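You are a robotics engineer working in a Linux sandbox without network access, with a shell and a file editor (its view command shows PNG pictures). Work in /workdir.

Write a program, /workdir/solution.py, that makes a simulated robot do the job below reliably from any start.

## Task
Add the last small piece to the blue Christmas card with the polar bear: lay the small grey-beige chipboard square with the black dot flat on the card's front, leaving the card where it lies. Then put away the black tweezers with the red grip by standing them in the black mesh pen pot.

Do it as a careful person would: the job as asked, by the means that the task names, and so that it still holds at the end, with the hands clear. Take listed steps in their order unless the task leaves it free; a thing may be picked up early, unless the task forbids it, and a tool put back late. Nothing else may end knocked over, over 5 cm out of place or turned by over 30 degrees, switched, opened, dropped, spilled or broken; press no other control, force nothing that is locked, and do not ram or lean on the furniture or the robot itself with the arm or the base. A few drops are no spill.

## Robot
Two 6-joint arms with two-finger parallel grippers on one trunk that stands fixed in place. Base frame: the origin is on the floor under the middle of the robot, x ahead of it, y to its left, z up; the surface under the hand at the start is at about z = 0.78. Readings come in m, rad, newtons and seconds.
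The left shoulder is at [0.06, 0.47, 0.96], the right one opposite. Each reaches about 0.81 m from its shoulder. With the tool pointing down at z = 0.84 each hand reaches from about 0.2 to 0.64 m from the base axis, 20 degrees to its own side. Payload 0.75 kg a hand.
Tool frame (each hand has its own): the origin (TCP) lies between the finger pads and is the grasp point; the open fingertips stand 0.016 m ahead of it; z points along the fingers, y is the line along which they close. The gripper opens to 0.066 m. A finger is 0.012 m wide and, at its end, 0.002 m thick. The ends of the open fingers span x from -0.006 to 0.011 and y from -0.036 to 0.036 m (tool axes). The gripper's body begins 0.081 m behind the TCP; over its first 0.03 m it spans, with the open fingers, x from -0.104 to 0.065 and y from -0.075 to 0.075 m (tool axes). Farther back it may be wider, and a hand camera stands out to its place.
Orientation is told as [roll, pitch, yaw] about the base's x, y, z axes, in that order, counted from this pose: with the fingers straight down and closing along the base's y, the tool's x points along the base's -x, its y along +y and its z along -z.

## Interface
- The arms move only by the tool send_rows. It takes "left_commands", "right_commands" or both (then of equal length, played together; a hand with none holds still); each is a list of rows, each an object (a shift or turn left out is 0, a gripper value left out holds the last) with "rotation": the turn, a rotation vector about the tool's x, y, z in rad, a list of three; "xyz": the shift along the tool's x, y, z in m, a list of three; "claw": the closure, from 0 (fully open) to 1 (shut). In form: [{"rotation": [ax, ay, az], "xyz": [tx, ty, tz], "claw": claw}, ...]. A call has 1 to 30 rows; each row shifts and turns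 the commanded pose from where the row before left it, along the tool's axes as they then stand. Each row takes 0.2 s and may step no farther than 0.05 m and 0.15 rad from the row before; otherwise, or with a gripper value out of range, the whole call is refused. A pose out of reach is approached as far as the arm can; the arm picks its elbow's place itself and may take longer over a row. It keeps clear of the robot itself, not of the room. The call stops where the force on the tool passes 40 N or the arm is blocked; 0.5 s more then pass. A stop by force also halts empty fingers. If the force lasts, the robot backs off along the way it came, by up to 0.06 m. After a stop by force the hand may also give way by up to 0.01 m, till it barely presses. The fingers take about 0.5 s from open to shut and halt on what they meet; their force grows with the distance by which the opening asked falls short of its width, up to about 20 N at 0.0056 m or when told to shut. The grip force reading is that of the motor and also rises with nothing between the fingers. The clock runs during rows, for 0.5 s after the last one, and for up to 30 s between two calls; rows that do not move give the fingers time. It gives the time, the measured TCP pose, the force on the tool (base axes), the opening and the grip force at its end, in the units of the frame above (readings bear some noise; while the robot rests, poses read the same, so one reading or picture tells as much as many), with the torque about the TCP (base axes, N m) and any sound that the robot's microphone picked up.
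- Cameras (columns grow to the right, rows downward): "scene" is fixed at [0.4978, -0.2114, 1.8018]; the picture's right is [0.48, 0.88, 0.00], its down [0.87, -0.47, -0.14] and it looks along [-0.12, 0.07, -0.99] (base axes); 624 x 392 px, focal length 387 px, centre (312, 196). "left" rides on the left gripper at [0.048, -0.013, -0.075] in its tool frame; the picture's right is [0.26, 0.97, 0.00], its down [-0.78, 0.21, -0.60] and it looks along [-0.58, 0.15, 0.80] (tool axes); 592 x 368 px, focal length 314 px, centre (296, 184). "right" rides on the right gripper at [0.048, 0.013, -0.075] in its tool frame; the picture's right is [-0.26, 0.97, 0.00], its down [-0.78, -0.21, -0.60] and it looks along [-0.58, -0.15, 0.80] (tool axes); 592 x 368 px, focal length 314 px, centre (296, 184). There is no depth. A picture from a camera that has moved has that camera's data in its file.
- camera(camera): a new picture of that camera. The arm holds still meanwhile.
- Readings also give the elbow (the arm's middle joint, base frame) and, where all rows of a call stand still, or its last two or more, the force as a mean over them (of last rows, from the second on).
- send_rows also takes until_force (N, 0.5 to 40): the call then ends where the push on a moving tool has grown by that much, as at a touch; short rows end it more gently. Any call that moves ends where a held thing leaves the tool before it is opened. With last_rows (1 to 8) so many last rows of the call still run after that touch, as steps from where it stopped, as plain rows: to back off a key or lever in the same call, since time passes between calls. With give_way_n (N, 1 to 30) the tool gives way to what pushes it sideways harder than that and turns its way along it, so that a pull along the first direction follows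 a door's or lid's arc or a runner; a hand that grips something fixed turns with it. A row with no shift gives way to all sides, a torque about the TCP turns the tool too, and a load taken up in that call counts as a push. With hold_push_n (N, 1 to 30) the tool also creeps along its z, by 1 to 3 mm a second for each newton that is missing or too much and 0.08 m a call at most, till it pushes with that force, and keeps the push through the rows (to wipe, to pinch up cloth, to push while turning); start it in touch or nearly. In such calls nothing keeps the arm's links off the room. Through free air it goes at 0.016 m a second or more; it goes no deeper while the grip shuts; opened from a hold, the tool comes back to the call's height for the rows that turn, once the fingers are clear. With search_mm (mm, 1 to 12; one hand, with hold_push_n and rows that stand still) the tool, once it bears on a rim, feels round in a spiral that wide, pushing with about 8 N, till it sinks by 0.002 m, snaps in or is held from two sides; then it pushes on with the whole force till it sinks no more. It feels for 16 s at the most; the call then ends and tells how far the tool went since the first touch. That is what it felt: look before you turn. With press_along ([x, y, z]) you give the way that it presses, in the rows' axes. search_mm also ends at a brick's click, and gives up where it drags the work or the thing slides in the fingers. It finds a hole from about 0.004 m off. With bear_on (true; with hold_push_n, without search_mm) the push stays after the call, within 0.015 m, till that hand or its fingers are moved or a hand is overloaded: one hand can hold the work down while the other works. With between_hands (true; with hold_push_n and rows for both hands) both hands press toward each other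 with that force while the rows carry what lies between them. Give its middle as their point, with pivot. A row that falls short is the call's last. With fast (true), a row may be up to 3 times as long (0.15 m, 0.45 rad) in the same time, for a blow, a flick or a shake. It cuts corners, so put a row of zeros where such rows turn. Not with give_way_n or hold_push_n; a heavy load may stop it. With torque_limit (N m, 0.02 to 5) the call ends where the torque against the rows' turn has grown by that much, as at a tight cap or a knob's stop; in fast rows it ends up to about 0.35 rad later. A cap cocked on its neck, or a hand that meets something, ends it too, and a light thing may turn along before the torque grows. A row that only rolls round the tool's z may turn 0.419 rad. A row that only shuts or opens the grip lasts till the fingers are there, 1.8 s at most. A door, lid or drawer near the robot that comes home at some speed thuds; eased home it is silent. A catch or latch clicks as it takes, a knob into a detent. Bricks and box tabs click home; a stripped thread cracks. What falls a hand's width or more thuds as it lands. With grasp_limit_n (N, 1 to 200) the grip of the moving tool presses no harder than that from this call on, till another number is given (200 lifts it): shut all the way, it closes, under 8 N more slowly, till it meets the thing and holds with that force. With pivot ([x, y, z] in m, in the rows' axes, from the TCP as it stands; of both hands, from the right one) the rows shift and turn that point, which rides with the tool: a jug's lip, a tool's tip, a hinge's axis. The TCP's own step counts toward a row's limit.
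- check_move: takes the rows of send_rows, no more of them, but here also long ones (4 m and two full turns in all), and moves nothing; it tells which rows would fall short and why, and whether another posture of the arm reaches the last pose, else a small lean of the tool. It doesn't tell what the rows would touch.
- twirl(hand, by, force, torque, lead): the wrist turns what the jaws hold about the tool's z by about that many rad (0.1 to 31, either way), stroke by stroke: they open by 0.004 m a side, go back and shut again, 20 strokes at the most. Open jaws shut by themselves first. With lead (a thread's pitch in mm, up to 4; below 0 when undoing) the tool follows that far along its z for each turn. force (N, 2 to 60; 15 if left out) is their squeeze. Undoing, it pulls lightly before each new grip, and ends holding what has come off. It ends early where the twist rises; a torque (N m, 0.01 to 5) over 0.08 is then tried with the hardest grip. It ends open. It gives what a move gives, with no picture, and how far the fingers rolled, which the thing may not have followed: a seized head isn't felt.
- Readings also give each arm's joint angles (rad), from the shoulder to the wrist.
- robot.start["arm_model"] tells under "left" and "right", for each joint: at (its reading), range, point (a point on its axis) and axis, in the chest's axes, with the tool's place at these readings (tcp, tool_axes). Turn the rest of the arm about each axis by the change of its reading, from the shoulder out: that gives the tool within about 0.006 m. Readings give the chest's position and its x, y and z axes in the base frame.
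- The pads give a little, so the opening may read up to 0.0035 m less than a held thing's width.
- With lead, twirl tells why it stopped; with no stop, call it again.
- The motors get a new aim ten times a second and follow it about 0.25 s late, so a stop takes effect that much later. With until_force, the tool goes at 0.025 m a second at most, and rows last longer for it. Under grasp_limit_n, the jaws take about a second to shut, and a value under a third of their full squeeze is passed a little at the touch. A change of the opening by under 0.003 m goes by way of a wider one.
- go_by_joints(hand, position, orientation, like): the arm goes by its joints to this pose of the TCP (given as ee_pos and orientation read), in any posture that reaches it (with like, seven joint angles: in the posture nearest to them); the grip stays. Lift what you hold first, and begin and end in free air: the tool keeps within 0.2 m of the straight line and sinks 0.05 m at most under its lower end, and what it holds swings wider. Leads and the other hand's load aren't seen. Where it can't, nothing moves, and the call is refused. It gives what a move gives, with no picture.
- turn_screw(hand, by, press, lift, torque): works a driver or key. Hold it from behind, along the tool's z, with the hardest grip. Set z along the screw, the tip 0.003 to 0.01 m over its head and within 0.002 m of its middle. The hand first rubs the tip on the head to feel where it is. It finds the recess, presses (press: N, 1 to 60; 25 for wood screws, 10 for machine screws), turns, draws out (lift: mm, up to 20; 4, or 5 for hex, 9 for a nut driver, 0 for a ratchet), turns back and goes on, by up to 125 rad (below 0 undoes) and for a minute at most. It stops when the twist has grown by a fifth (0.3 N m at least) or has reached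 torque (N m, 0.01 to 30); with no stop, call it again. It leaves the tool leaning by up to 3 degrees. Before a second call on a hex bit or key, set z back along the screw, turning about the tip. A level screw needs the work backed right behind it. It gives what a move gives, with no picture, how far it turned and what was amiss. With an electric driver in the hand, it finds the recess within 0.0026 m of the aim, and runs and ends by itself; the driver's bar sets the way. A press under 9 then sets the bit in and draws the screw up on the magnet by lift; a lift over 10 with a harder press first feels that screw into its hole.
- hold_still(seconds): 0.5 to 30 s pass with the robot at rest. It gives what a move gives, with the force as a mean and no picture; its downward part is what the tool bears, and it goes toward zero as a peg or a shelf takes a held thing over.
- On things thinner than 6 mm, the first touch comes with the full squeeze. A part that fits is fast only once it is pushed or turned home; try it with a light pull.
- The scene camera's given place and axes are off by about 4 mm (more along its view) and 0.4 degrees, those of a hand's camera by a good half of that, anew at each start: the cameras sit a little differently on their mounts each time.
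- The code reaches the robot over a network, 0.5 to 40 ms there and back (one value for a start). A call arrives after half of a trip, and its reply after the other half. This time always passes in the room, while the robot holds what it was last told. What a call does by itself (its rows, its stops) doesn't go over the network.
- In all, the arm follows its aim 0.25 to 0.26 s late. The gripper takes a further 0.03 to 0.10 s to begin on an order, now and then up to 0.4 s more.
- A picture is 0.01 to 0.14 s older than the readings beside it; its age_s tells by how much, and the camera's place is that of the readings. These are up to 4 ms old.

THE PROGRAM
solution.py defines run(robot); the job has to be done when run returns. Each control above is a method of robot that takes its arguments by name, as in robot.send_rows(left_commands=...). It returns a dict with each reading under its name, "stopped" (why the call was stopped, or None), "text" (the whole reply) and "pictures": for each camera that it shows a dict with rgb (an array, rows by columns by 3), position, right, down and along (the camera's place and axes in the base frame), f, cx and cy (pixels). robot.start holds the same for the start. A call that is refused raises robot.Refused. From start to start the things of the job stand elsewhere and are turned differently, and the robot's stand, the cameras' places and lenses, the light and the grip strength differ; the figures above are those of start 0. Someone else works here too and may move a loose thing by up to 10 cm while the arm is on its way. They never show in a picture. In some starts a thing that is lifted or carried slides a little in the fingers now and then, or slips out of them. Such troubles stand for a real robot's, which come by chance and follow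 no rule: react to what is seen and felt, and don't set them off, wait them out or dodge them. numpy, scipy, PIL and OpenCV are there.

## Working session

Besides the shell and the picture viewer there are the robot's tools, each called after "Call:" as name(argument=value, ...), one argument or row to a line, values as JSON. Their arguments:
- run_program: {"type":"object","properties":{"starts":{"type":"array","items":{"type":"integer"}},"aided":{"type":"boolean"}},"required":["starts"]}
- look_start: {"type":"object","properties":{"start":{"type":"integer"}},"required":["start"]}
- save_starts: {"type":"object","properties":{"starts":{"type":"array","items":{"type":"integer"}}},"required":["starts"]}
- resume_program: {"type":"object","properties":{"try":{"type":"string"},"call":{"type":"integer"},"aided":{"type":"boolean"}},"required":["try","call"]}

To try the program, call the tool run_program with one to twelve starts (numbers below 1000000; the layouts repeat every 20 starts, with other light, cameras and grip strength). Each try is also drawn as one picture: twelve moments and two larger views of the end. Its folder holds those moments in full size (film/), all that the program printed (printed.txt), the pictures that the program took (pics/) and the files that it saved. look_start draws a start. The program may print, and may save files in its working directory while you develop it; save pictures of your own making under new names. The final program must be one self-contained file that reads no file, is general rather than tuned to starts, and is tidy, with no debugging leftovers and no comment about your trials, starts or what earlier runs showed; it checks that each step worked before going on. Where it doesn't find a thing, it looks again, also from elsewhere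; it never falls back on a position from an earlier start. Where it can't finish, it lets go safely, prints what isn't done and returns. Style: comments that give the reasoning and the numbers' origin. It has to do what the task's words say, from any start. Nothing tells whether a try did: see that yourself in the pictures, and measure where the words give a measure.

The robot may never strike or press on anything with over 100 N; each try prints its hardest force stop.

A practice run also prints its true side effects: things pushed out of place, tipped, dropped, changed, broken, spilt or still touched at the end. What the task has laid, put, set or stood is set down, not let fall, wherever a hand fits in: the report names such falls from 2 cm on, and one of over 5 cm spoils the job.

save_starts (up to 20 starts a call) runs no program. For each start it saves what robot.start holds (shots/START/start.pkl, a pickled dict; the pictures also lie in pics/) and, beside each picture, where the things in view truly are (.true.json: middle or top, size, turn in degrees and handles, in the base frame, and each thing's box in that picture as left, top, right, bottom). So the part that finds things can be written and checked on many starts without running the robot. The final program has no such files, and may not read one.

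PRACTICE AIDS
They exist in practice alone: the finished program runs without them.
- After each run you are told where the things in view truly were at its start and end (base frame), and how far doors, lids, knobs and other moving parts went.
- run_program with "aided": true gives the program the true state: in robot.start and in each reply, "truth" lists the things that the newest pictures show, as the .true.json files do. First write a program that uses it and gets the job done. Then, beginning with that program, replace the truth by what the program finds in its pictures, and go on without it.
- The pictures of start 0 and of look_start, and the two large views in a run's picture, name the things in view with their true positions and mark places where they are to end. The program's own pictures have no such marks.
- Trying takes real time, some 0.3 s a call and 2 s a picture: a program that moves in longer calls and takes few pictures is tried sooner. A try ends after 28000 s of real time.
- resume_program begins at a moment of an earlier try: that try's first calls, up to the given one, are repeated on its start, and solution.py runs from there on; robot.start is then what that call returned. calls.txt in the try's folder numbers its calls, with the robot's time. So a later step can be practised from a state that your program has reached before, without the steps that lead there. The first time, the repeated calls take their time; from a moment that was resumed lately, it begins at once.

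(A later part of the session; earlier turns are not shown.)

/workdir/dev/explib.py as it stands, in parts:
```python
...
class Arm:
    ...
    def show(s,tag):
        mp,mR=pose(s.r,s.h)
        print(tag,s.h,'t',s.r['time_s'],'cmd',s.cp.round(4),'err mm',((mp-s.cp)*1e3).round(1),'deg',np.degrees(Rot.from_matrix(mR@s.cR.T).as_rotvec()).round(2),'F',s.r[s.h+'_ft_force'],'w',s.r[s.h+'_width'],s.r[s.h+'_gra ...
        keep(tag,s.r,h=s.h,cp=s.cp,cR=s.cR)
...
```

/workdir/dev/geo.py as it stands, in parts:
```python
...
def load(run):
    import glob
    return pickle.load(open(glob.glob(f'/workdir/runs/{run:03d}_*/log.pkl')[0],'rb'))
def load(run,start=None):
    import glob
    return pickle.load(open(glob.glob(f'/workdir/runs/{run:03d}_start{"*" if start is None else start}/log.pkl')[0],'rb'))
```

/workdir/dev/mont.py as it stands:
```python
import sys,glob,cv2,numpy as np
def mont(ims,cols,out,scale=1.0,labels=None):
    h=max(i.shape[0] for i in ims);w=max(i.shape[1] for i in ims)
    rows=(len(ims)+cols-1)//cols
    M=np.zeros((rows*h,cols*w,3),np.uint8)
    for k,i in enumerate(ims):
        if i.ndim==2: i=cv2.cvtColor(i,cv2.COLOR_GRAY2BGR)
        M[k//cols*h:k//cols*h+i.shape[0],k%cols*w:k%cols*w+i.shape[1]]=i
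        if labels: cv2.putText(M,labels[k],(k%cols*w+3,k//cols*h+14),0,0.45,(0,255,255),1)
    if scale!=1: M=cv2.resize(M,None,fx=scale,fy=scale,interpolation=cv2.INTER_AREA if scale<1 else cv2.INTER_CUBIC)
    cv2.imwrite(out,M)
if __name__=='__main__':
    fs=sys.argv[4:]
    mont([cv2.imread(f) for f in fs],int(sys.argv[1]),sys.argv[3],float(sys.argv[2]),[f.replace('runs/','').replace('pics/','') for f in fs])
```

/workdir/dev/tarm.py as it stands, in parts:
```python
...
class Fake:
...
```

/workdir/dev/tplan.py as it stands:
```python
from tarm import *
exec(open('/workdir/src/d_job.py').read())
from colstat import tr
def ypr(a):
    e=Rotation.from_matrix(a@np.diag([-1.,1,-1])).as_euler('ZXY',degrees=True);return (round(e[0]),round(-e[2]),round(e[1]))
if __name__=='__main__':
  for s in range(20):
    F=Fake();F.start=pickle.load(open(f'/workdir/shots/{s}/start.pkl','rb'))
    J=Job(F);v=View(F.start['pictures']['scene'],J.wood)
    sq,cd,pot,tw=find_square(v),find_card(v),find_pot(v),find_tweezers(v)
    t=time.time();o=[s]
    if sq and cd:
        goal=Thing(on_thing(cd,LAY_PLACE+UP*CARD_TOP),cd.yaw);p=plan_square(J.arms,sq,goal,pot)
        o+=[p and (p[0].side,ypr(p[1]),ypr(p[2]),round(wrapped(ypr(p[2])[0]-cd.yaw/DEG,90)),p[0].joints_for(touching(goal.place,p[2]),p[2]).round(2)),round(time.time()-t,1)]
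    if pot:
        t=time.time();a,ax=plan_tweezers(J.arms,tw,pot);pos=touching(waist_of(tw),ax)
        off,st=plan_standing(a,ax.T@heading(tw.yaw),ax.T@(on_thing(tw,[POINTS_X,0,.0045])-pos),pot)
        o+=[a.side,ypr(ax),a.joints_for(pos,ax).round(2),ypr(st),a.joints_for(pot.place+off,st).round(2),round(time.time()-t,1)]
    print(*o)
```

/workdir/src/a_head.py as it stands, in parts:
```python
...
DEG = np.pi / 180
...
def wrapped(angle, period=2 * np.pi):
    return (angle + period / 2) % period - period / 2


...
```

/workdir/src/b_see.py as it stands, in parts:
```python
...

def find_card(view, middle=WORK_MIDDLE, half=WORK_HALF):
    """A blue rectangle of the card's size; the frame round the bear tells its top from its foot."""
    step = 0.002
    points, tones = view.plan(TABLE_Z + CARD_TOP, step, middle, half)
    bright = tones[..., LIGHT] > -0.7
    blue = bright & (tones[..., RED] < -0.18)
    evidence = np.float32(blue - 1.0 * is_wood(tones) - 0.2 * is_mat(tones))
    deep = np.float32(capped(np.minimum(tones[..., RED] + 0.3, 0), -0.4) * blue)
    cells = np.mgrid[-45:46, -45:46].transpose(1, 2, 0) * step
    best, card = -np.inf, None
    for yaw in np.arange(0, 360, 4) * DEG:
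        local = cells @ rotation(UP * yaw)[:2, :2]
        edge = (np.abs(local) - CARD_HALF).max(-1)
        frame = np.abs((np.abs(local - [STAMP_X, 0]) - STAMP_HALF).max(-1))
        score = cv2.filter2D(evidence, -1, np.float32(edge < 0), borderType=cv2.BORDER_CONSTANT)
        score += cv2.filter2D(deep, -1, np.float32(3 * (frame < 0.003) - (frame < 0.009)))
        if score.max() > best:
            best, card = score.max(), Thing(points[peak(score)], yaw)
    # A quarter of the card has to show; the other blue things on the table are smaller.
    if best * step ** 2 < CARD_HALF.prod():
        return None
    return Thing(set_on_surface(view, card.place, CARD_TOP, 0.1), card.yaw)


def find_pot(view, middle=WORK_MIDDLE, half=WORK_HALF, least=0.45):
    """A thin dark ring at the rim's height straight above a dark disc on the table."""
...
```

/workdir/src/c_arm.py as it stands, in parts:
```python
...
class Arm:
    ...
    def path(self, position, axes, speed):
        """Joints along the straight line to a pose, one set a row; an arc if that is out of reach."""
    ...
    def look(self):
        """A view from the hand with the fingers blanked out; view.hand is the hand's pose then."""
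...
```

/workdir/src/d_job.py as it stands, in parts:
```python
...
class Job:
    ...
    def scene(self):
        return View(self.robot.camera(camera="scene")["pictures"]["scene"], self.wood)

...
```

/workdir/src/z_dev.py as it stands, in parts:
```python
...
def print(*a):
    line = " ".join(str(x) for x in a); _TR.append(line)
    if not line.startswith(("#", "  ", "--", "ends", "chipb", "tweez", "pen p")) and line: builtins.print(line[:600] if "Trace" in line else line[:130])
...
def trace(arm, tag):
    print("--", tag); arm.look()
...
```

Call:
run_program(
  starts=[0,1,2,3,5,7],
  aided=true,
)

```text
start 0: the program ran to its end; ended at 263 s after 148 calls; force stops 0; side effects: none; picture: runs/005_start0/film.png
truly, at the start (base frame, m): chipboard square middle [0.379, -0.01, 0.781], turned 29.0 degrees; tweezers middle [0.688, -0.189, 0.791], turned -99.0 degrees; pen pot middle [0.4, -0.276, 0.829], turned -44.0 degrees; card front middle [0.374, -0.136, 0.782], turned to -0.0 degrees (shut 0.0, open 172.0); ribbon bow middle [0.371, -0.167, 0.786], turned to -0.0 degrees (shut -4.0, open 60.0); ribbon bow middle [0.379, -0.196, 0.783], turned to -4.5 degrees (shut -9.0, open 60.0); wax pick middle [0.587, 0.013, 0.79], turned 99.0 degrees
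truly, at the end (base frame, m): chipboard square middle [0.364, -0.126, 0.785], turned 88.0 degrees; tweezers middle [0.702, -0.168, 0.794], turned -108.0 degrees; pen pot middle [0.4, -0.276, 0.829], turned -44.0 degrees; card offcut middle [0.525, 0.594, 0.784], turned -95.0 degrees; card offcut middle [0.525, 0.618, 0.784], turned -91.0 degrees; scrap tray middle [0.525, 0.63, 0.792], turned -90.0 degrees; card offcut middle [0.525, 0.642, 0.784], turned -87.0 degrees; card offcut middle [0.525, 0.666, 0.784], turned -83.0 degrees
truly, parts that move: card front turns from 0 (shut) to 172 (open) degrees: -0 at the start, -0 to -0 on the way, -0 at the end; ribbon bow turns from -4 (shut) to 60 (open) degrees: -0 at the start, -3.7 to -0 on the way, -3.7 at the end; ribbon bow turns from -9 (shut) to 60 (open) degrees: -4.5 at the start, -4.5 to -4.5 on the way, -4.5 at the end; tweezer grip turns from 0 (shut) to 4 (open) degrees: -0 at the start, -0 to 0.5 on the way, -0 at the end; sequin box lid turns from 0 (shut) to 150 (open) degrees: -0 at the start, -0 to -0 on the way, -0 at the end; ribbon bow turns from -9 (shut) to 60 (open) degrees: -4.5 at the start, -4.5 to -4.5 on the way, -4.5 at the end
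Setback: the card is no longer under the hand
Setback: the card is no longer under the hand
Setback: stopped in row 4 (right hand): the held thing left the tool; the commanded pose is now the measured one
Setback: stopped in row 5 (right hand): the held thing left the tool; the commanded pose is now the measured one
Setback: the hand does not see the tweezers at the same place as before
Setback: the hand does not see the tweezers at the same place as before

start 1: the program ran to its end; ended at 166 s after 101 calls; force stops 0; side effects: chipboard square was let fall 2 cm into its place; picture: runs/005_start1/film.png
truly, at the start (base frame, m): chipboard square middle [0.404, 0.144, 0.781], turned -39.0 degrees; tweezers middle [0.688, -0.189, 0.791], turned -99.0 degrees; pen pot middle [0.355, -0.306, 0.829], turned 70.0 degrees; card front middle [0.394, 0.001, 0.782], turned to -0.0 degrees (shut 0.0, open 172.0); ribbon bow middle [0.41, -0.025, 0.786], turned to -0.0 degrees (shut -4.0, open 60.0); ribbon bow middle [0.436, -0.042, 0.783], turned to -4.5 degrees (shut -9.0, open 60.0); wax pick middle [0.587, 0.013, 0.79], turned 99.0 degrees; pointed paper snowflake middle [0.608, -0.33, 0.786], turned -82.0 degrees; pick cap middle [0.641, -0.229, 0.791], turned 69.0 degrees; feathery paper snowflake middle [0.637, -0.182, 0.786], turned -72.0 degrees; pointed paper snowflake middle [0.661, -0.228, 0.786], turned -70.0 degrees
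truly, at the end (base frame, m): chipboard square middle [0.398, 0.121, 0.781], turned -42.0 degrees; christmas card middle [0.395, 0.002, 0.78], turned 125.0 degrees; tweezers middle [0.692, -0.188, 0.79], turned -94.0 degrees; pen pot middle [0.355, -0.306, 0.829], turned 70.0 degrees
truly, parts that move: card front turns from 0 (shut) to 172 (open) degrees: -0 at the start, -0 to -0 on the way, -0 at the end; ribbon bow turns from -4 (shut) to 60 (open) degrees: -0 at the start, -0 to -0 on the way, -0 at the end; ribbon bow turns from -9 (shut) to 60 (open) degrees: -4.5 at the start, -4.5 to -4.5 on the way, -4.5 at the end; tweezer grip turns from 0 (shut) to 4 (open) degrees: -0 at the start, -0 to 1 on the way, -0 at the end; sequin box lid turns from 0 (shut) to 150 (open) degrees: -0 at the start, -0 to -0 on the way, -0 at the end; ribbon bow turns from -9 (shut) to 60 (open) degrees: -4.5 at the start, -4.5 to -4.5 on the way, -4.5 at the end
Setback: stopped in row 7 (left hand): the held thing left the tool; the commanded pose is now the measured one
Setback: the left hand is held up on its way
Setback: the fingers are 0 mm apart and do not hold the square
Setback: the pot is out of reach
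Setback: two pictures of the table do not agree
Setback: two pictures of the table do not agree

start 2: the program ran to its end; ended at 230 s after 136 calls; force stops 0; side effects: none; picture: runs/005_start2/film.png
truly, at the start (base frame, m): chipboard square middle [0.391, 0.155, 0.781], turned 160.0 degrees; tweezers middle [0.688, -0.189, 0.791], turned -99.0 degrees; pen pot middle [0.365, -0.376, 0.829], turned -160.0 degrees; ribbon bow middle [0.366, -0.008, 0.786], turned to -0.0 degrees (shut -4.0, open 60.0); ribbon bow middle [0.341, -0.025, 0.783], turned to -4.5 degrees (shut -9.0, open 60.0); card front middle [0.396, -0.002, 0.782], turned to -0.0 degrees (shut 0.0, open 172.0); wax pick middle [0.587, 0.013, 0.79], turned 99.0 degrees
truly, at the end (base frame, m): chipboard square middle [0.394, 0.152, 0.781], turned 160.0 degrees; tweezers middle [0.647, -0.202, 0.794], turned -101.0 degrees; pen pot middle [0.365, -0.376, 0.829], turned -160.0 degrees; scrap tray middle [0.525, 0.63, 0.792], turned -90.0 degrees
truly, parts that move: ribbon bow turns from -4 (shut) to 60 (open) degrees: -0 at the start, -0 to -0 on the way, -0 at the end; ribbon bow turns from -9 (shut) to 60 (open) degrees: -4.5 at the start, -4.5 to -4.5 on the way, -4.5 at the end; card front turns from 0 (shut) to 172 (open) degrees: -0 at the start, -0 to -0 on the way, -0 at the end; tweezer grip turns from 0 (shut) to 4 (open) degrees: -0 at the start, -0 to 0.2 on the way, -0 at the end; sequin box lid turns from 0 (shut) to 150 (open) degrees: -0 at the start, -0 to -0 on the way, -0 at the end; ribbon bow turns from -4 (shut) to 60 (open) degrees: -0 at the start, -0 to -0 on the way, -0 at the end
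Setback: the fingers are 46 mm apart and do not hold the square
Setback: the fingers are 49 mm apart and do not hold the square
Setback: the card is no longer under the hand
Setback: stopped in row 4 (right hand): the held thing left the tool; the commanded pose is now the measured one
Setback: the fingers are 0 mm apart and do not hold the tweezers
Setback: the fingers are 0 mm apart and do not hold the tweezers

start 3: the program ran to its end; ended at 153 s after 97 calls; force stops 0; side effects: pick/cap was pushed out of place; picture: runs/005_start3/film.png
truly, at the start (base frame, m): chipboard square middle [0.383, 0.049, 0.781], turned -1.0 degrees; tweezers middle [0.688, -0.189, 0.791], turned -99.0 degrees; pen pot middle [0.321, -0.287, 0.829], turned -111.0 degrees; card front middle [0.388, -0.069, 0.782], turned to -0.0 degrees (shut 0.0, open 172.0); ribbon bow middle [0.419, -0.066, 0.786], turned to -0.0 degrees (shut -4.0, open 60.0); ribbon bow middle [0.446, -0.051, 0.783], turned to -4.5 degrees (shut -9.0, open 60.0); wax pick middle [0.587, 0.013, 0.79], turned 99.0 degrees
truly, at the end (base frame, m): chipboard square middle [0.383, 0.049, 0.781], turned -1.0 degrees; tweezers middle [0.322, -0.291, 0.83], turned -117.0 degrees; pen pot middle [0.321, -0.287, 0.829], turned -111.0 degrees; tweezer grip middle [0.325, -0.296, 0.837], turned to -0.0 degrees (shut 0.0, open 4.0); card offcut middle [0.525, 0.594, 0.784], turned -95.0 degrees; card offcut middle [0.525, 0.618, 0.784], turned -91.0 degrees; scrap tray middle [0.525, 0.63, 0.792], turned -90.0 degrees; card offcut middle [0.525, 0.642, 0.784], turned -87.0 degrees; card offcut middle [0.525, 0.666, 0.784], turned -83.0 degrees
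truly, parts that move: card front turns from 0 (shut) to 172 (open) degrees: -0 at the start, -0 to -0 on the way, -0 at the end; ribbon bow turns from -4 (shut) to 60 (open) degrees: -0 at the start, -0 to -0 on the way, -0 at the end; ribbon bow turns from -9 (shut) to 60 (open) degrees: -4.5 at the start, -4.5 to -4.5 on the way, -4.5 at the end; tweezer grip turns from 0 (shut) to 4 (open) degrees: -0 at the start, -0 to 2.9 on the way, -0 at the end; sequin box lid turns from 0 (shut) to 150 (open) degrees: -0 at the start, -0 to -0 on the way, -0 at the end; ribbon bow turns from -9 (shut) to 60 (open) degrees: -4.5 at the start, -4.5 to -4.5 on the way, -4.5 at the end
Setback: the hand does not see the square at the same place as before
Setback: the hand does not see the square at the same place as before
Setback: the hand does not see the square at the same place as before
Setback: the fingers are 0 mm apart and do not hold the tweezers

start 5: the program ran to its end; ended at 146 s after 88 calls; force stops 0; side effects: tweezers is still touched; tweezers leaf is still touched; picture: runs/005_start5/film.png
truly, at the start (base frame, m): chipboard square middle [0.388, 0.221, 0.781], turned 165.0 degrees; tweezers middle [0.688, -0.189, 0.791], turned -99.0 degrees; pen pot middle [0.441, -0.239, 0.829], turned -70.0 degrees; ribbon bow middle [0.347, -0.086, 0.783], turned to -4.5 degrees (shut -9.0, open 60.0); ribbon bow middle [0.372, -0.069, 0.786], turned to -0.0 degrees (shut -4.0, open 60.0); card front middle [0.402, -0.063, 0.782], turned to -0.0 degrees (shut 0.0, open 172.0); wax pick middle [0.587, 0.013, 0.79], turned 99.0 degrees; feathery paper snowflake middle [0.637, -0.182, 0.786], turned -72.0 degrees; pick cap middle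 [0.641, -0.229, 0.791], turned 69.0 degrees; pointed paper snowflake middle [0.608, -0.33, 0.786], turned -82.0 degrees
truly, at the end (base frame, m): chipboard square middle [0.412, -0.055, 0.785], turned 100.0 degrees; tweezers middle [0.433, -0.345, 0.958], turned 148.0 degrees; pen pot middle [0.441, -0.239, 0.829], turned -70.0 degrees; tweezer grip middle [0.433, -0.348, 0.967], turned to -0.0 degrees (shut 0.0, open 4.0); filming light switch middle [0.45, 0.531, 1.257], slid to -0.0 (shut 0.0, open 0.01); pick cap middle [0.641, -0.229, 0.791], turned 69.0 degrees; gift tag middle [0.639, -0.505, 0.78], turned -94.0 degrees; ribbon bow middle [0.346, -0.086, 0.783], turned to -4.5 degrees (shut -9.0, open 60.0); ribbon bow middle [0.372, -0.069, 0.786], turned to -3.9 degrees (shut -4.0, open 60.0); card front middle [0.402, -0.064, 0.782], turned to -0.0 degrees (shut 0.0, open 172.0); gift tag middle [0.687, -0.505, 0.78], turned -89.0 degrees; glue bottle middle [0.73, -0.219, 0.811], turned 0.0 degrees; nozzle cap middle [0.728, -0.146, 0.811], turned -10.0 degrees; powdered gift tag middle [0.735, -0.505, 0.78], turned -84.0 degrees; sequin box lid middle [0.777, -0.183, 0.796], turned to -0.0 degrees (shut 0.0, open 150.0); sequin box middle [0.777, -0.183, 0.791], turned -92.0 degrees
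truly, parts that move: ribbon bow turns from -9 (shut) to 60 (open) degrees: -4.5 at the start, -4.5 to -3.7 on the way, -4.5 at the end; ribbon bow turns from -4 (shut) to 60 (open) degrees: -0 at the start, -4 to -0 on the way, -3.8 at the end; card front turns from 0 (shut) to 172 (open) degrees: -0 at the start, -0 to -0 on the way, -0 at the end; filming light switch slides from 0 (shut) to 10 (open) mm: -0 at the start, -0 to -0 on the way, -0 at the end; tweezer grip turns from 0 (shut) to 4 (open) degrees: -0 at the start, -0 to 1.6 on the way, -0 at the end; sequin box lid turns from 0 (shut) to 150 (open) degrees: -0 at the start, -0 to -0 on the way, -0 at the end; ribbon bow turns from -4 (shut) to 60 (open) degrees: -1.4 at the start, -3.9 to -1.4 on the way, -3.9 at the end
Setback: the card is no longer under the hand
Setback: no pot
Setback: the right hand cannot reach [ 0.688 -0.217  0.996]
Setback: the right hand cannot reach [ 0.688 -0.217  0.996]
Trace ~~~~~~~~^^^^^^^^^^^^^^^^^^^^^^^^^^^^^^^^^^^^^^^^^^^^^^^^^^^^^^^^^^^^^^^^^^^^^^^^^^^^
  File "solution.py", line 946, in carry
    arm.move(position, axes, speed)
    ~~~~~~~~^^^^^^^^^^^^^^^^^^^^^^^
  File "solution.py", line 1097, in g
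    res = f(self, *a, **k); return res
  File "solution.py", line 642, in move
    path = self.path(position, axes, speed)
  File "solution.py", line 608, in path
    raise Setback(f"the {self.side} hand cannot reach {np.round(position, 3)}")
<run_path>.Setback: the right hand cannot reach [ 0.688 -0.217  0.996]

start 7: the program ran to its end; ended at 186 s after 110 calls; force stops 0; side effects: none; picture: runs/005_start7/film.png
truly, at the start (base frame, m): chipboard square middle [0.41, 0.149, 0.781], turned -99.0 degrees; tweezers middle [0.688, -0.139, 0.791], turned -99.0 degrees; pen pot middle [0.324, -0.271, 0.829], turned -122.0 degrees; ribbon bow middle [0.355, -0.04, 0.783], turned to -4.5 degrees (shut -9.0, open 60.0); ribbon bow middle [0.385, -0.04, 0.786], turned to -0.0 degrees (shut -4.0, open 60.0); card front middle [0.413, -0.053, 0.782], turned to -0.0 degrees (shut 0.0, open 172.0); wax pick middle [0.587, 0.063, 0.79], turned 99.0 degrees; pointed paper snowflake middle [0.608, -0.28, 0.786], turned -82.0 degrees
truly, at the end (base frame, m): chipboard square middle [0.41, 0.147, 0.781], turned -99.0 degrees; tweezers middle [0.693, -0.144, 0.79], turned -73.0 degrees; pen pot middle [0.324, -0.271, 0.829], turned -122.0 degrees; card offcut middle [0.525, 0.644, 0.784], turned -95.0 degrees; card offcut middle [0.525, 0.668, 0.784], turned -91.0 degrees; scrap tray middle [0.525, 0.68, 0.792], turned -90.0 degrees
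truly, parts that move: ribbon bow turns from -9 (shut) to 60 (open) degrees: -4.5 at the start, -4.5 to -4.5 on the way, -4.5 at the end; ribbon bow turns from -4 (shut) to 60 (open) degrees: -0 at the start, -0 to -0 on the way, -0 at the end; card front turns from 0 (shut) to 172 (open) degrees: -0 at the start, -0 to -0 on the way, -0 at the end; tweezer grip turns from 0 (shut) to 4 (open) degrees: -0 at the start, -0 to 1.5 on the way, -0 at the end; sequin box lid turns from 0 (shut) to 150 (open) degrees: -0 at the start, -0 to -0 on the way, -0 at the end; ribbon bow turns from -4 (shut) to 60 (open) degrees: -0 at the start, -0 to -0 on the way, -0 at the end
Setback: stopped in row 1 (left hand): the held thing left the tool; the commanded pose is now the measured one
Setback: the card is no longer under the hand
Setback: the card is no longer under the hand
Setback: stopped in row 9 (right hand): the held thing left the tool; the commanded pose is now the measured one
Setback: the tweezers are out of reach
Setback: the tweezers are out of reach
```

```bash
cd /workdir; cat > dev/tr.sh <<'E'
#!/bin/bash
# tr.sh run start from to : condensed trace between call numbers
awk -v a=${3:-0} -v b=${4:-9999} '/^#[0-9]/{n=substr($1,2)+0} n>=a&&n<=b' /workdir/runs/$(printf %03d $1)_start$2/trace.txt | sed -E 's/ deg \[[^]]*\]//; s/ F \[[^]]*\]//; s/ t[0-9.]+ ([lr]) / \1 /; s/ +/ /g; s/\[ /[/g; s/ yNone tNone//; s/set_opening/open/; s/move to/mv/; s/0\.([0-9]{3})[0-9]?/.\1/g' | cut -c1-150
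E
chmod +x dev/tr.sh; dev/tr.sh 5 1 9 50; echo ======; dev/tr.sh 5 2 9 22;echo ======; dev/tr.sh 5 7 14 22; echo =====; dev/tr.sh 5 3 3 12
```

```text
#9(1) l open w50.2/0.1 
#10(1) l mv [.406 .140 .809 ] err [-0.1 0.6 -0.2] w50.2/0.1 
#11(1) l look w50.2/0.1 
#12(1) l touch_down to [.407 .141 .796] err [-0.5 -0.2 -0.5] w49.8/0.1 
-- down
#13(1) l look w49.8/0.1 
#14(1) l open w35.7/6.1 chipboar[.401, .139, .781] y-39.0 t0
#15(1) l open w35.7/6.9 
#15(2) l grip w35.7/6.9 
#16(1) l mv [.403 .136 .818] err [-1.1 -0.6 -1.1] w35.7/6.6 chipboar[0.4, .139, .803] y-39.0 t0
-- lifted
#17(1) l look w35.7/6.6 
#18(1) l mv [.382 .003 .819 ] err [7.5 77.8 -14.4] w18.2/0.0 ! chipboar[.396, .119, .781] y-42.0 t0
Setback: stopped in row 7 (left hand): the held thing left the tool; the commanded pose is now the measured one
#22(4) l mv [.406 .140 .813] err [2.1 -2. 13.4] w0.8/0.1 ! 
Setback: the left hand is held up on its way
#23(1) l open w11.8/0.1 
#24(1) l mv [.406 .141 0.93 ] err [0.5 0.1 18.4] w11.8/0.0 
#25(1) l mv [.249 .520 1.0999] err [-4.6 7.1 1.6] w11.8/0.0 
#26(1) l open w66.1/0.2 
 find_square [399.7 122.2 780. ] y320.0
 find_card [398. 6. 780.] y36.0
 find_pot [360. -306. 780.] y0.0
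#28(1) l mv [.379 .138 0.93 ] err [3.2 2. 12.4] w66.1/0.1 
#32(4) l mv [.379 .138 .896 ] err [0.7 -0.9 7.4] w66.1/0.0 
#33(1) l look w66.1/0.0 
#37(4) l mv [0.4 .118 .851 ] err [1.5 -1.6 7.8] w66.1/0.1 
#38(1) l look w66.1/0.1 
#38(0) l level twist [-1.4 0.7 1.6] rise 0.5 w66.1/0.1 
#39(1) l open w50.9/0.2 
#43(4) l mv [.399 .115 .809 ] err [1.3 -1.7 7.5] w50.5/0.1 
#44(1) l look w50.5/0.1 
#45(1) l touch_down to [.399 .115 .796 ] err [0.8 -0.9 1.9] w50.5/0.0 
-- down
#46(1) l look w50.5/0.0 
#47(1) l open w0.0/18.4 chipboar[.399, .121, .781] y-42.0 t0
#48(1) l open w0.0/19.0 
#48(2) l grip w0.0/19.0 
Setback: the fingers are 0 mm apart and do not hold the square
#49(1) l open w12.2/0.3 
#50(1) l mv [.398 .114 0.93 ] err [1.2 -0.3 15.2] w12.2/0.0 chipboar[.398, .121, .781] y-42.0 t0
======
#9(1) l open w49.9/0.2 
#10(1) l mv [.395 .157 .809 ] err [-1.5 -0.9 0.1] w49.9/0.1 
#11(1) l look w49.9/0.1 
#12(1) l touch_down to [.396 .157 .796 ] err [-2.2 0.4 0.9] w49.9/0.1 
-- down
#13(1) l look w49.9/0.1 
#14(1) l open w46.5/6.2 
#15(1) l open w46.3/5.4 
#15(2) l grip w46.3/5.4 
Setback: the fingers are 46 mm apart and do not hold the square
#16(1) l mv [.394 .157 .814] err [-1. 0.1 1.9] w29.9/0.0 
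#17(1) l mv [.394 .157 .803] err [-1.2 1.6 -1.4] w0.0/0.0 
#18(1) l touch_down to [.394 .157 .796] err [1.6 -1.2 1.6] w0.0/0.0 chipboar[.395, .151, .781] y160.0 t0
#19(1) l mv [.395 .156 .799] err [-0.8 0.6 -0.7] w0.0/0.0 
-- eased
#20(1) l look w0.0/0.0 
#21(1) l open w8.1/0.1 
#22(1) l mv [.394 .156 .814] err [0.4 -0.5 -1.4] w8.1/0.0 
======
#14(1) l look w50.9/2.4 
#15(1) l open w32.5/5.8 chipboar[.412, .148, .781] y-100.0 t1
#16(1) l open w32.5/6.6 
#16(2) l grip w32.5/6.6 
#17(1) l mv [.412 .143 0.82 ] err [0.3 -0.6 0. ] w32.3/6.1 chipboar[.412, .147, .804] y-100.0 t1
-- lifted
#18(1) l look w32.3/6.1 chipboar[.412, .147, .803] y-100.0 t2
#19(1) l mv [.432 -.043 .821] err [-19.4 185. 1.1] w19.5/0.0 ! chipboar[.412, .147, .781] y-99.0 t0
Setback: stopped in row 1 (left hand): the held thing left the tool; the commanded pose is now the measured one
#22(3) l mv [.407 .144 .822] err [1. 0.2 1.7] w0.0/13.4 
=====
#4(1) r mv [.383 -.028 0.93 ] err [0.7 -1.1 -3.4] w66.0/0.0 
#5(1) r mv [.384 -.011 .881] err [-0.8 0.7 -0.3] w66.0/0.1 
#6(1) r look w66.0/0.1 
#7(1) r mv [.384 .039 .849] err [1. 0.2 -0.8] w66.0/0.1 
#8(1) r look w66.0/0.1 
#8(0) r level twist [-1.4 -0.8 2.9] rise -1.7 w66.0/0.1 
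#9(1) r open w50.1/0.1 
#10(1) r mv [.382 .048 .810] err [0.2 0. 0.5] w50.1/0.0 
#11(1) r look w50.1/0.0 
Setback: the hand does not see the square at the same place as before
#12(1) r mv [.381 .006 0.93 ] err [-0.2 -0.4 -6.3] w50.1/0.0 
```

```bash
cd /workdir; for s in 0 1 2 3 5 7; do echo "== $s"; dev/tr.sh 5 $s | awk '/r level/{l=$0} /r touch_down to \[\.[67]/{print l; c=9} c>0&&!/look|^--|grip/{print; } c>0{c--}' | head -14 | cut -c1-130; done
```

```text
== 0
#101(0) r level twist [-0.5 0.5 1.2] rise -2.5 w65.9/0.0 
#108(1) r touch_down to [.684 -.213 .806] err [3.1 1.5 3.5] w19.4/0.1 tweezers[0.69, -.189, 0.79] y-96.0 t0
#110(1) r open w12.2/19.9 tweezers[.692, -.188, .791] y-93.0 t2
#111(1) r open w12.2/19.9 
#113(1) r mv [.655 -.268 .854] err [27.9 51.6 -20.4] w0.0/16.2 ! tweezers[.702, -.168, .794] y-108.0 t90
== 1
#62(0) r level twist [3.4 4.4 -0.3] rise 4.6 w66.1/0.1 
#68(1) r touch_down to [.679 -.202 .806] err [3.6 -1.2 6.6] w20.1/0.1 tweezers[0.69, -.189, 0.79] y-97.0 t0
#70(1) r open w12.5/24.0 tweezers[.693, -.187, .791] y-95.0 t3
#71(1) r open w12.5/24.0 
#73(1) r mv [.653 -.258 .856] err [0.5 0.9 0.5] w12.5/23.8 tweezers[.664, -.242, .836] y-96.0 t4
#62(0) r level twist [3.4 4.4 -0.3] rise 4.6 w66.1/0.1 
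#77(1) r touch_down to [.683 -.203 .812] err [0.4 0.4 0.4] w12.5/24.1 tweezers[.693, -.189, .791] y-95.0 t2
#78(1) r mv [.683 -.203 .814] err [-1. 0.2 0.1] w12.2/23.9 tweezers[.692, -.188, .792] y-94.0 t4
#80(1) r open w21.3/0.0 tweezers[.692, -.188, 0.79] y-94.0 t0
#81(1) r mv [.682 -.203 .829] err [-0.9 -0.1 -1.4] w21.3/0.1 
#82(1) r mv [.634 -.267 0.93 ] err [1.2 -0.5 1.7] w21.3/0.1 
#83(1) r mv [.249 -.519 1.0999] err [-1.3 -1.7 -1.1] w21.3/0.1 
#84(1) r open w66.1/0.1 
== 2
#85(0) r level twist [2. 1.1 -2.1] rise 1.9 w66.0/0.2 
#89(1) r touch_down to [.676 -.212 .806] err [2.5 -1.5 1.3] w20.0/0.1 
#91(1) r open w8.3/32.9 tweezers[.689, -.184, .792] y-96.0 t7
#92(1) r open w8.3/33.2 tweezers[.689, -.183, .792] y-96.0 t7
#94(1) r mv [.651 -.271 .852 ] err [25.8 47.1 -33.2] w0.0/25.2 ! tweezers[.697, -.178, 0.79] y-99.0 t0
#105(0) r level twist [2.4 1.3 -2.2] rise 1.8 w66.0/0.0 
#111(1) r touch_down to [.683 -.201 .806] err [3.3 -2.6 1.7] w20.0/0.5 
#113(1) r open w0.5/32.2 tweezers[.696, -.173, .794] y-100.0 t72
#114(1) r open w0.5/33.2 tweezers[.696, -.172, .794] y-100.0 t72
Setback: the fingers are 0 mm apart and do not hold the tweezers
#115(1) r open w12.2/0.0 tweezers[.693, -.171, .794] y-99.0 t47
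#116(1) r mv [.618 -.277 0.93 ] err [-1.7 1.9 0.7] w12.5/0.0 tweezers[.685, -.177, 0.79] y-90.0 t0
#124(0) r level twist [2.1 1.3 -2.4] rise 1.9 w65.8/0.0 
#128(1) r touch_down to [.675 -.202 .806] err [3.8 -1.7 1.3] w20.3/0.4 
== 3
#45(0) r level twist [-2. 0. 2.3] rise -0.6 w66.0/0.1 
#51(1) r touch_down to [.679 -.215 .806] err [2.7 -3.1 2. ] w19.8/0.1 
#53(1) r open w0.0/31.2 tweezers[0.69, -.182, .794] y-96.0 t77
#54(1) r open w0.0/31.7 
Setback: the fingers are 0 mm apart and do not hold the tweezers
#55(1) r open w11.8/0.0 tweezers[.687, -.182, .794] y-100.0 t53
#56(1) r mv [.626 -.293 0.93 ] err [3.4 -1.1 4.6] w12.0/0.0 tweezers[.614, -.258, 0.8] y-73.0 t129
#67(0) r level twist [-1.2 -0.6 2.1] rise -0.4 w66.0/0.0 
#74(1) r touch_down to [.617 -.280 .806] err [1.9 -8.3 1.6] w21.5/2.0 
#76(1) r open w8.5/33.3 tweezers[.609, -0.25, .795] y-68.0 t176
#77(1) r open w8.5/33.0 
#79(1) r mv [.623 -.347 .850] err [0. -0.9 -0.7] w8.5/32.7 tweezers[.615, -.316, .839] y-68.0 t176
== 5
#71(0) r level twist [-1.8 -0.8 -1.4] rise 2.7 w66.0/0.1 
#77(1) r touch_down to [.685 -.214 .806] err [3. -2.6 4.4] w20.0/0.0 tweezers[.689, -.189, 0.79] y-96.0 t0
#79(1) r open w10.3/33.2 tweezers[.692, -.186, .791] y-93.0 t3
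#80(1) r open w10.3/32.5 
#84(3) r mv [.659 -.272 .854] err [-0.1 -0.3 -0.4] w10.3/33.1 tweezers[.663, -.246, .834] y-93.0 t2
== 7
#92(0) r level twist [-0.5 0.3 1.1] rise 2.3 w65.9/0.1 
#98(1) r touch_down to [.679 -.160 .806] err [3.1 -2. 4.2] w20.5/0.1 tweezers[.688, -.139, .791] y-98.0 t1
#100(1) r open w10.7/22.0 tweezers[0.69, -.138, .791] y-93.0 t4
#101(1) r open w10.7/22.2 tweezers[0.69, -.137, .791] y-93.0 t4
#103(1) r mv [.651 -.219 .853] err [19.7 34.3 -20.5] w0.0/16.4 ! tweezers[.693, -.144, 0.79] y-73.0 t0
```

```bash
cd /workdir; cat > dev/pics.py <<'E'
# pics.py cols scale crop(x0,y0,x1,y1 or -) run:start:n,n,n ...
import sys;sys.path.insert(0,'/workdir/dev')
from geo import *
cols,scale=int(sys.argv[1]),float(sys.argv[2]);crop=None if sys.argv[3]=='-' else [int(x) for x in sys.argv[3].split(',')]
ims=[];lab=[]
for a in sys.argv[4:]:
    run,start,ns=a.split(':');L=load(int(run),start)
    for n in ns.split(','):
        e=[e for e in L if e['tag']=='pic' and e['n']>=int(n)][0]
        im=np.ascontiguousarray(e['r']['pictures'][e['cam']]['rgb'][...,::-1])
        if crop: im=im[crop[1]:crop[3],crop[0]:crop[2]]
        im=(255*(im/255.)**0.7).astype('uint8')
        ims.append(im);lab.append(f"s{start} #{e['n']}")
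mont(ims,cols,'/tmp/a.png',scale,lab)
E
dev/tr.sh 5 0 113 130 | grep -E "look|Setb"; python3 dev/pics.py 4 1.5 200,10,440,230 5:0:107,109,112,121,123 5:3:50,52,73 5:2:90,93 5:7:99,102
```

```text
Setback: stopped in row 5 (right hand): the held thing left the tool; the commanded pose is now the measured one
#121(1) l look w65.9/0.0 
#123(1) l look w65.9/0.1 
#126(1) r look w65.9/0.0 
#130(1) r look w65.9/0.0 
Setback: the hand does not see the tweezers at the same place as before
```

View /tmp/a.png

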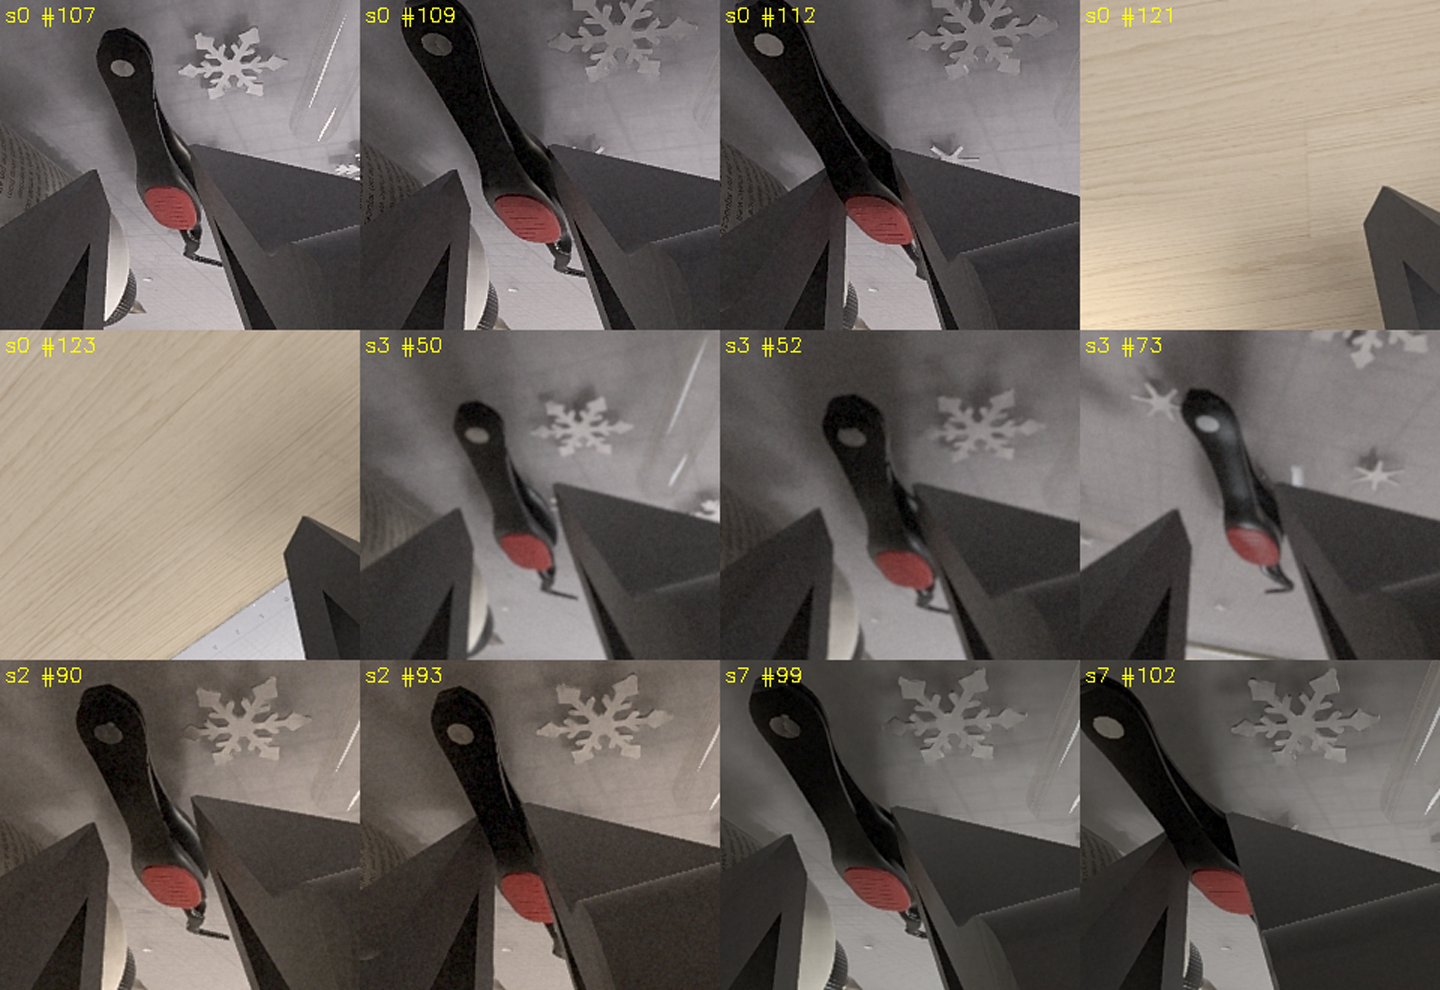

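```bash
cd /workdir; dev/tr.sh 5 0 113 148 | grep -E "look|Setb|find"; python3 dev/pics.py 2 1.3 - 5:0:126,130 5:2:126,129
```

```text
Setback: stopped in row 5 (right hand): the held thing left the tool; the commanded pose is now the measured one
 find_pot [406. -280. 780.] y0.0
 find_tweezers None
 find_tweezers None
#121(1) l look w65.9/0.0 
 find_tweezers None
#123(1) l look w65.9/0.1 
 find_tweezers None
#126(1) r look w65.9/0.0 
 find_tweezers [720.9 -164.8 786. ] y68.0
#130(1) r look w65.9/0.0 
Setback: the hand does not see the tweezers at the same place as before
 find_pot [406. -280. 780.] y0.0
 find_tweezers None
 find_tweezers None
#136(1) l look w65.9/0.1 
 find_tweezers None
#138(1) l look w65.9/0.1 
 find_tweezers None
#141(1) r look w65.9/0.1 
 find_tweezers [720.3 -164.2 786. ] y70.0
#145(1) r look w65.9/0.1 
Setback: the hand does not see the tweezers at the same place as before
```

View /tmp/a.png

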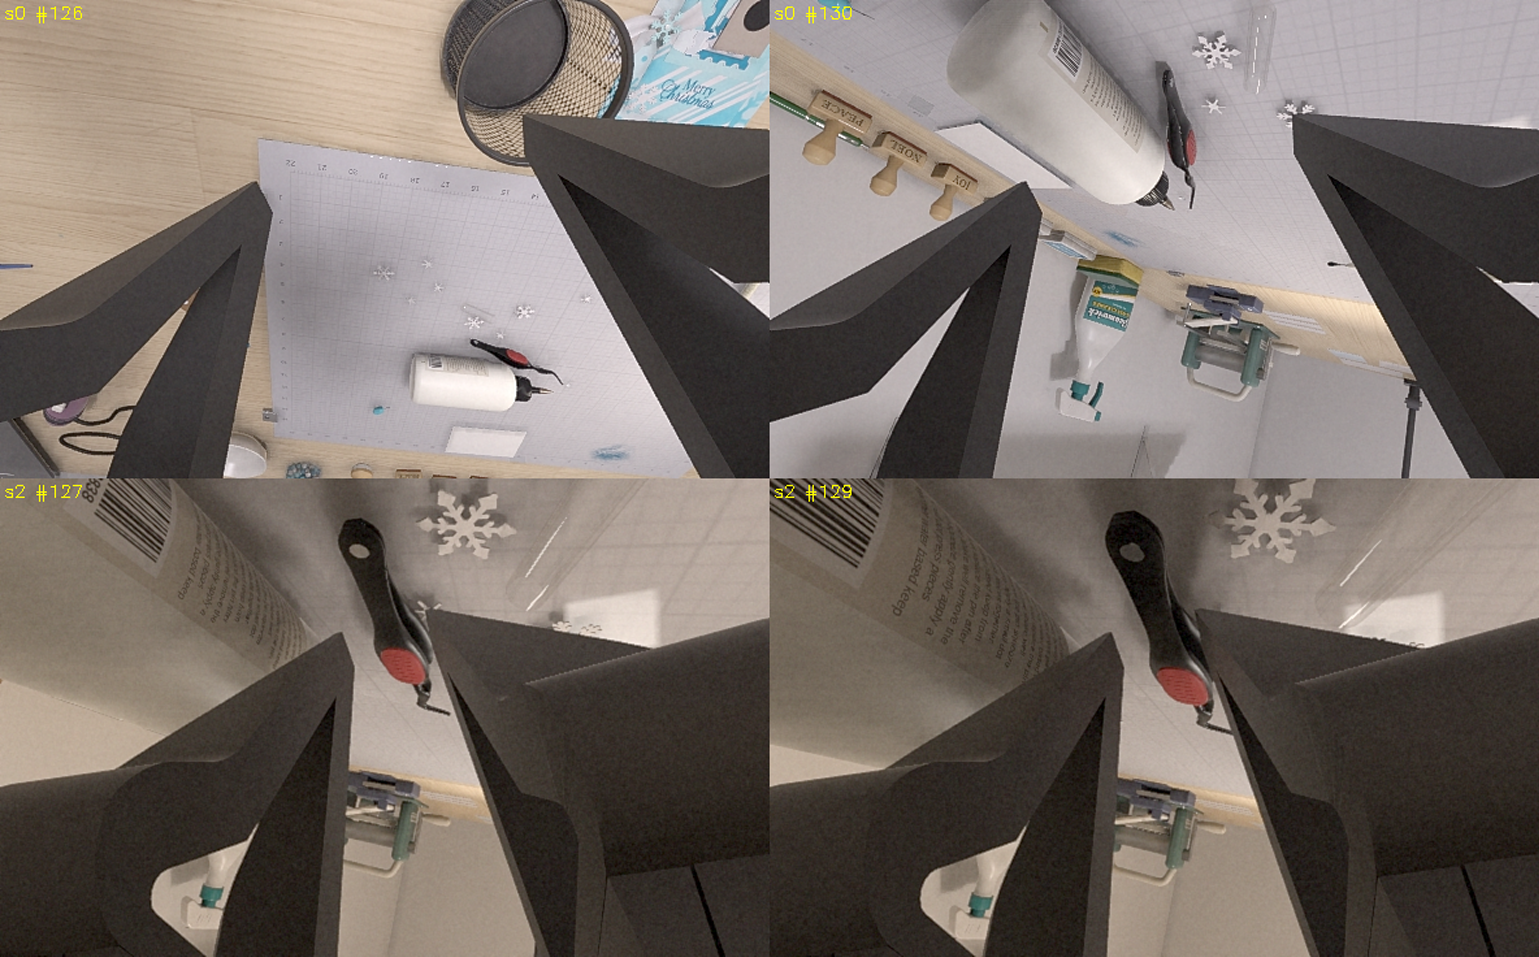

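```bash
cd /workdir; cat > dev/rep.py <<'E'
from tplan import *
from explib import truth
class Rep:
    def __init__(s,run,start):
        s.L=load(run,start);s.F=Fake();s.F.start=s.L[0]['r'];s.J=Job(s.F);s.A=dict(zip(('left','right'),s.J.arms))
        s.E={e['n']:e for e in s.L[1:]};s.pics=[e['n'] for e in s.L if e['tag']=='pic']
        s.trace=open(f'/workdir/runs/{run:03d}_start{start}/trace.txt').read().split('\n')
    def view(s,n):
        e=s.E[n];s.F.r=e['r']
        if e['cam']=='scene': return s.J.scene()
        A=s.arm=s.A[e['cam']];A.reply=e['last'];A.twist,A.rise,A.mount=e['twist'],e['rise'],e['mount'];A.mount_quality=1
        return A.look()
    def truth(s,n,name):
        for e in s.L[n::-1]:
            t=truth(e['r'],name) if 'truth' in e['r'] else None
            if t: return t
    def before(s,pat):
        import re
        o=[];n=0
        for l in s.trace:
            m=re.match(r'#(\d+)',l)
            if m:n=int(m[1])
            if re.search(pat,l):o.append(n)
        return o
def lab(im,t):
    im=np.ascontiguousarray(im);cv2.putText(im,t,(5,22),0,.7,(0,255,255),2);return im
E
sed -i 's/def find_card(view, middle=WORK_MIDDLE, half=WORK_HALF):/def find_card(view, middle=WORK_MIDDLE, half=WORK_HALF, least=0.25):/; s/if best \* step \*\* 2 < CARD_HALF.prod():/if best * step ** 2 < least * 4 * CARD_HALF.prod():/' src/b_see.py
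cat > dev/t3.py <<'E'
from rep import *
ims=[]
for s in (0,2,5,7):
    R=Rep(5,s)
    for n in R.before('find_card'):
        if n not in R.pics or R.E[n]['cam']=='scene' : continue
        v=R.view(n);c=R.truth(n,'card front');cc=np.array(c['centre']);cy=np.arctan2(*(np.array(c['handles'][0])-c['pivot'])[1::-1])
        cd=find_card(v,cc,0.2,0);sh=max([l for l in np.arange(0,.6,.05) if find_card(v,cd.place,0.09,l)])
        print(s,n,round(R.arm.opening,3),((cd.place-cc)*1e3).round(),round(wrapped(cd.yaw-cy)/DEG),sh)
        if len(ims)<(1,0,2,0,0,3,0,4)[s]: ims.append(lab(show(v),f's{s} {n}'))
R=Rep(5,5);n=R.before('no pot')[0];ims.append(lab(show(R.view(n)),'s5 pot'))
print([ (l,find_pot(R.view(n),(.44,-.24),.18,l)) for l in (.2,.3,.4)])
R=Rep(5,3);n=[n for n in R.before('find_pot') if n in R.pics][-1];ims.append(lab(show(R.view(n)),'s3 pot'))
for t in ('-- over','-- in','-- out'): ims.append(lab(show(R.view(R.before(t)[0]+1)),t))
mont(ims,3,'/tmp/a.png',.8)
E
cd dev; python3 t3.py; cd ..; dev/tr.sh 5 3 80 100 | grep -v look; dev/tr.sh 5 5 84 89 | grep -v look
```

```text
0 20 0.036 [ 2.  2. -2.] -8 0.2
0 51 0.036 [ 2.  2. -2.] -8 0.2
0 78 0.036 [ 0.  2. -2.] -4 0.25
2 69 0.036 [ 2.  2. -2.] 5 0.2
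5 21 0.035 [ 4.  0. -2.] 5 0.25
5 54 0.035 [ 4. -2. -2.] 5 0.25
5 63 0.066 [ 6.  0. -2.] 5 0.55
7 49 0.032 [-16.  -4.  -2.] -168 0.15000000000000002
7 76 0.033 [-8. -2. -2.] 4 0.2
[(0.2, Thing(place=array([ 0.45 , -0.252,  0.78 ]), yaw=0.0)), (0.3, Thing(place=array([ 0.45 , -0.252,  0.78 ]), yaw=0.0)), (0.4, None)]
ends [.029 .000 -.001] [-.070 .013 .065]
#81(1) r mv [.534 -.328 .967] err [0.1 -0.1 0.1] w8.5/32.7 tweezers[.525, -.296, .956] y-68.0 t176
#82(1) r mv [.414 -.206 .997] err [-1.5 -1. -3. ] w8.2/33.4 tweezers[.414, -.211, .962] y-94.0 t108
 find_pot [330. -280. 780.] y0.0
#84(1) r mv [.333 -.274 .997] err [-1.4 2.7 -0.4] w8.2/33.1 tweezers[.334, -.275, .964] y-96.0 t109
-- over
#86(1) r mv [.333 -.274 .939] err [-2. -0.1 -0.6] w8.2/32.8 tweezers[.333, -.279, .906] y-95.0 t109
-- in
#88(1) r mv [.333 -.274 .883] err [-0.5 1. -0.4] w8.2/33.1 tweezers[.335, -.278, 0.85] y-95.0 t109
-- low
#90(1) r open w25.2/0.2 tweezers[.322, -.291, 0.83] y-117.0 t78
-- released
#92(1) r mv [.331 -.255 .925] err [-0.9 -1. -0.7] w25.2/0.1 
#93(1) r mv [.333 -.274 .997] err [0.2 0.9 -0.3] w25.2/0.0 
#94(1) r open w65.5/0.1 
-- out
#96(1) r mv [.250 -.520 1.1 ] err [-0.2 -1.5 2.9] w65.5/0.1 
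# end 
#84(3) r mv [.659 -.272 .854] err [-0.1 -0.3 -0.4] w10.3/33.1 tweezers[.663, -.246, .834] y-93.0 t2
-- lifted
ends [.033 .003 -.001] [-.065 .015 .066 ]
#86(1) r mv [.597 -.260 .964] err [-0. -0. 0.6] w10.3/33.6 tweezers[.602, -.234, .946] y-93.0 t2
#87(1) r mv [.441 -.349 .994] err [-2. -1.1 2.2] w10.3/32.9 tweezers[.433, -.345, .958] y148.0 t68
 find_pot None
Setback: no pot
#88(0) r mv [.688 -.216 .996] err [-249.1 -134.1 0. ] w10.3/32.9 ! 
Setback: the right hand cannot reach [.688 -.217 .996]
#88(0) r mv [.688 -.216 .996] err [-249.1 -134.1 0. ] w10.3/32.9 ! 
Setback: the right hand cannot reach [.688 -.217 .996]
#88(0) r mv [.688 -.216 .996] err [-249.1 -134.1 0. ] w10.3/32.9 ! 
Trace ~~~~~~~~^^^^^^^^^^^^^^^^^^^^^^^^^^^^^^^^^^^^^^^^^^^^^^^^^^^^^^^^^^^^^^^^^^^^^^^^^^^^
 File "solution.py", line 946, in carry
 arm.move(position, axes, speed)
 ~~~~~~~~^^^^^^^^^^^^^^^^^^^^^^^
 File "solution.py", line 1097, in g
 res = f(self, *a, **k); return res
 File "solution.py", line 642, in move
 path = self.path(position, axes, speed)
 File "solution.py", line 608, in path
 raise Setback(f"the {self.side} hand cannot reach {np.round(position, 3)}")
<run_path>.Setback: the right hand cannot reach [.688 -.217 .996]
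```

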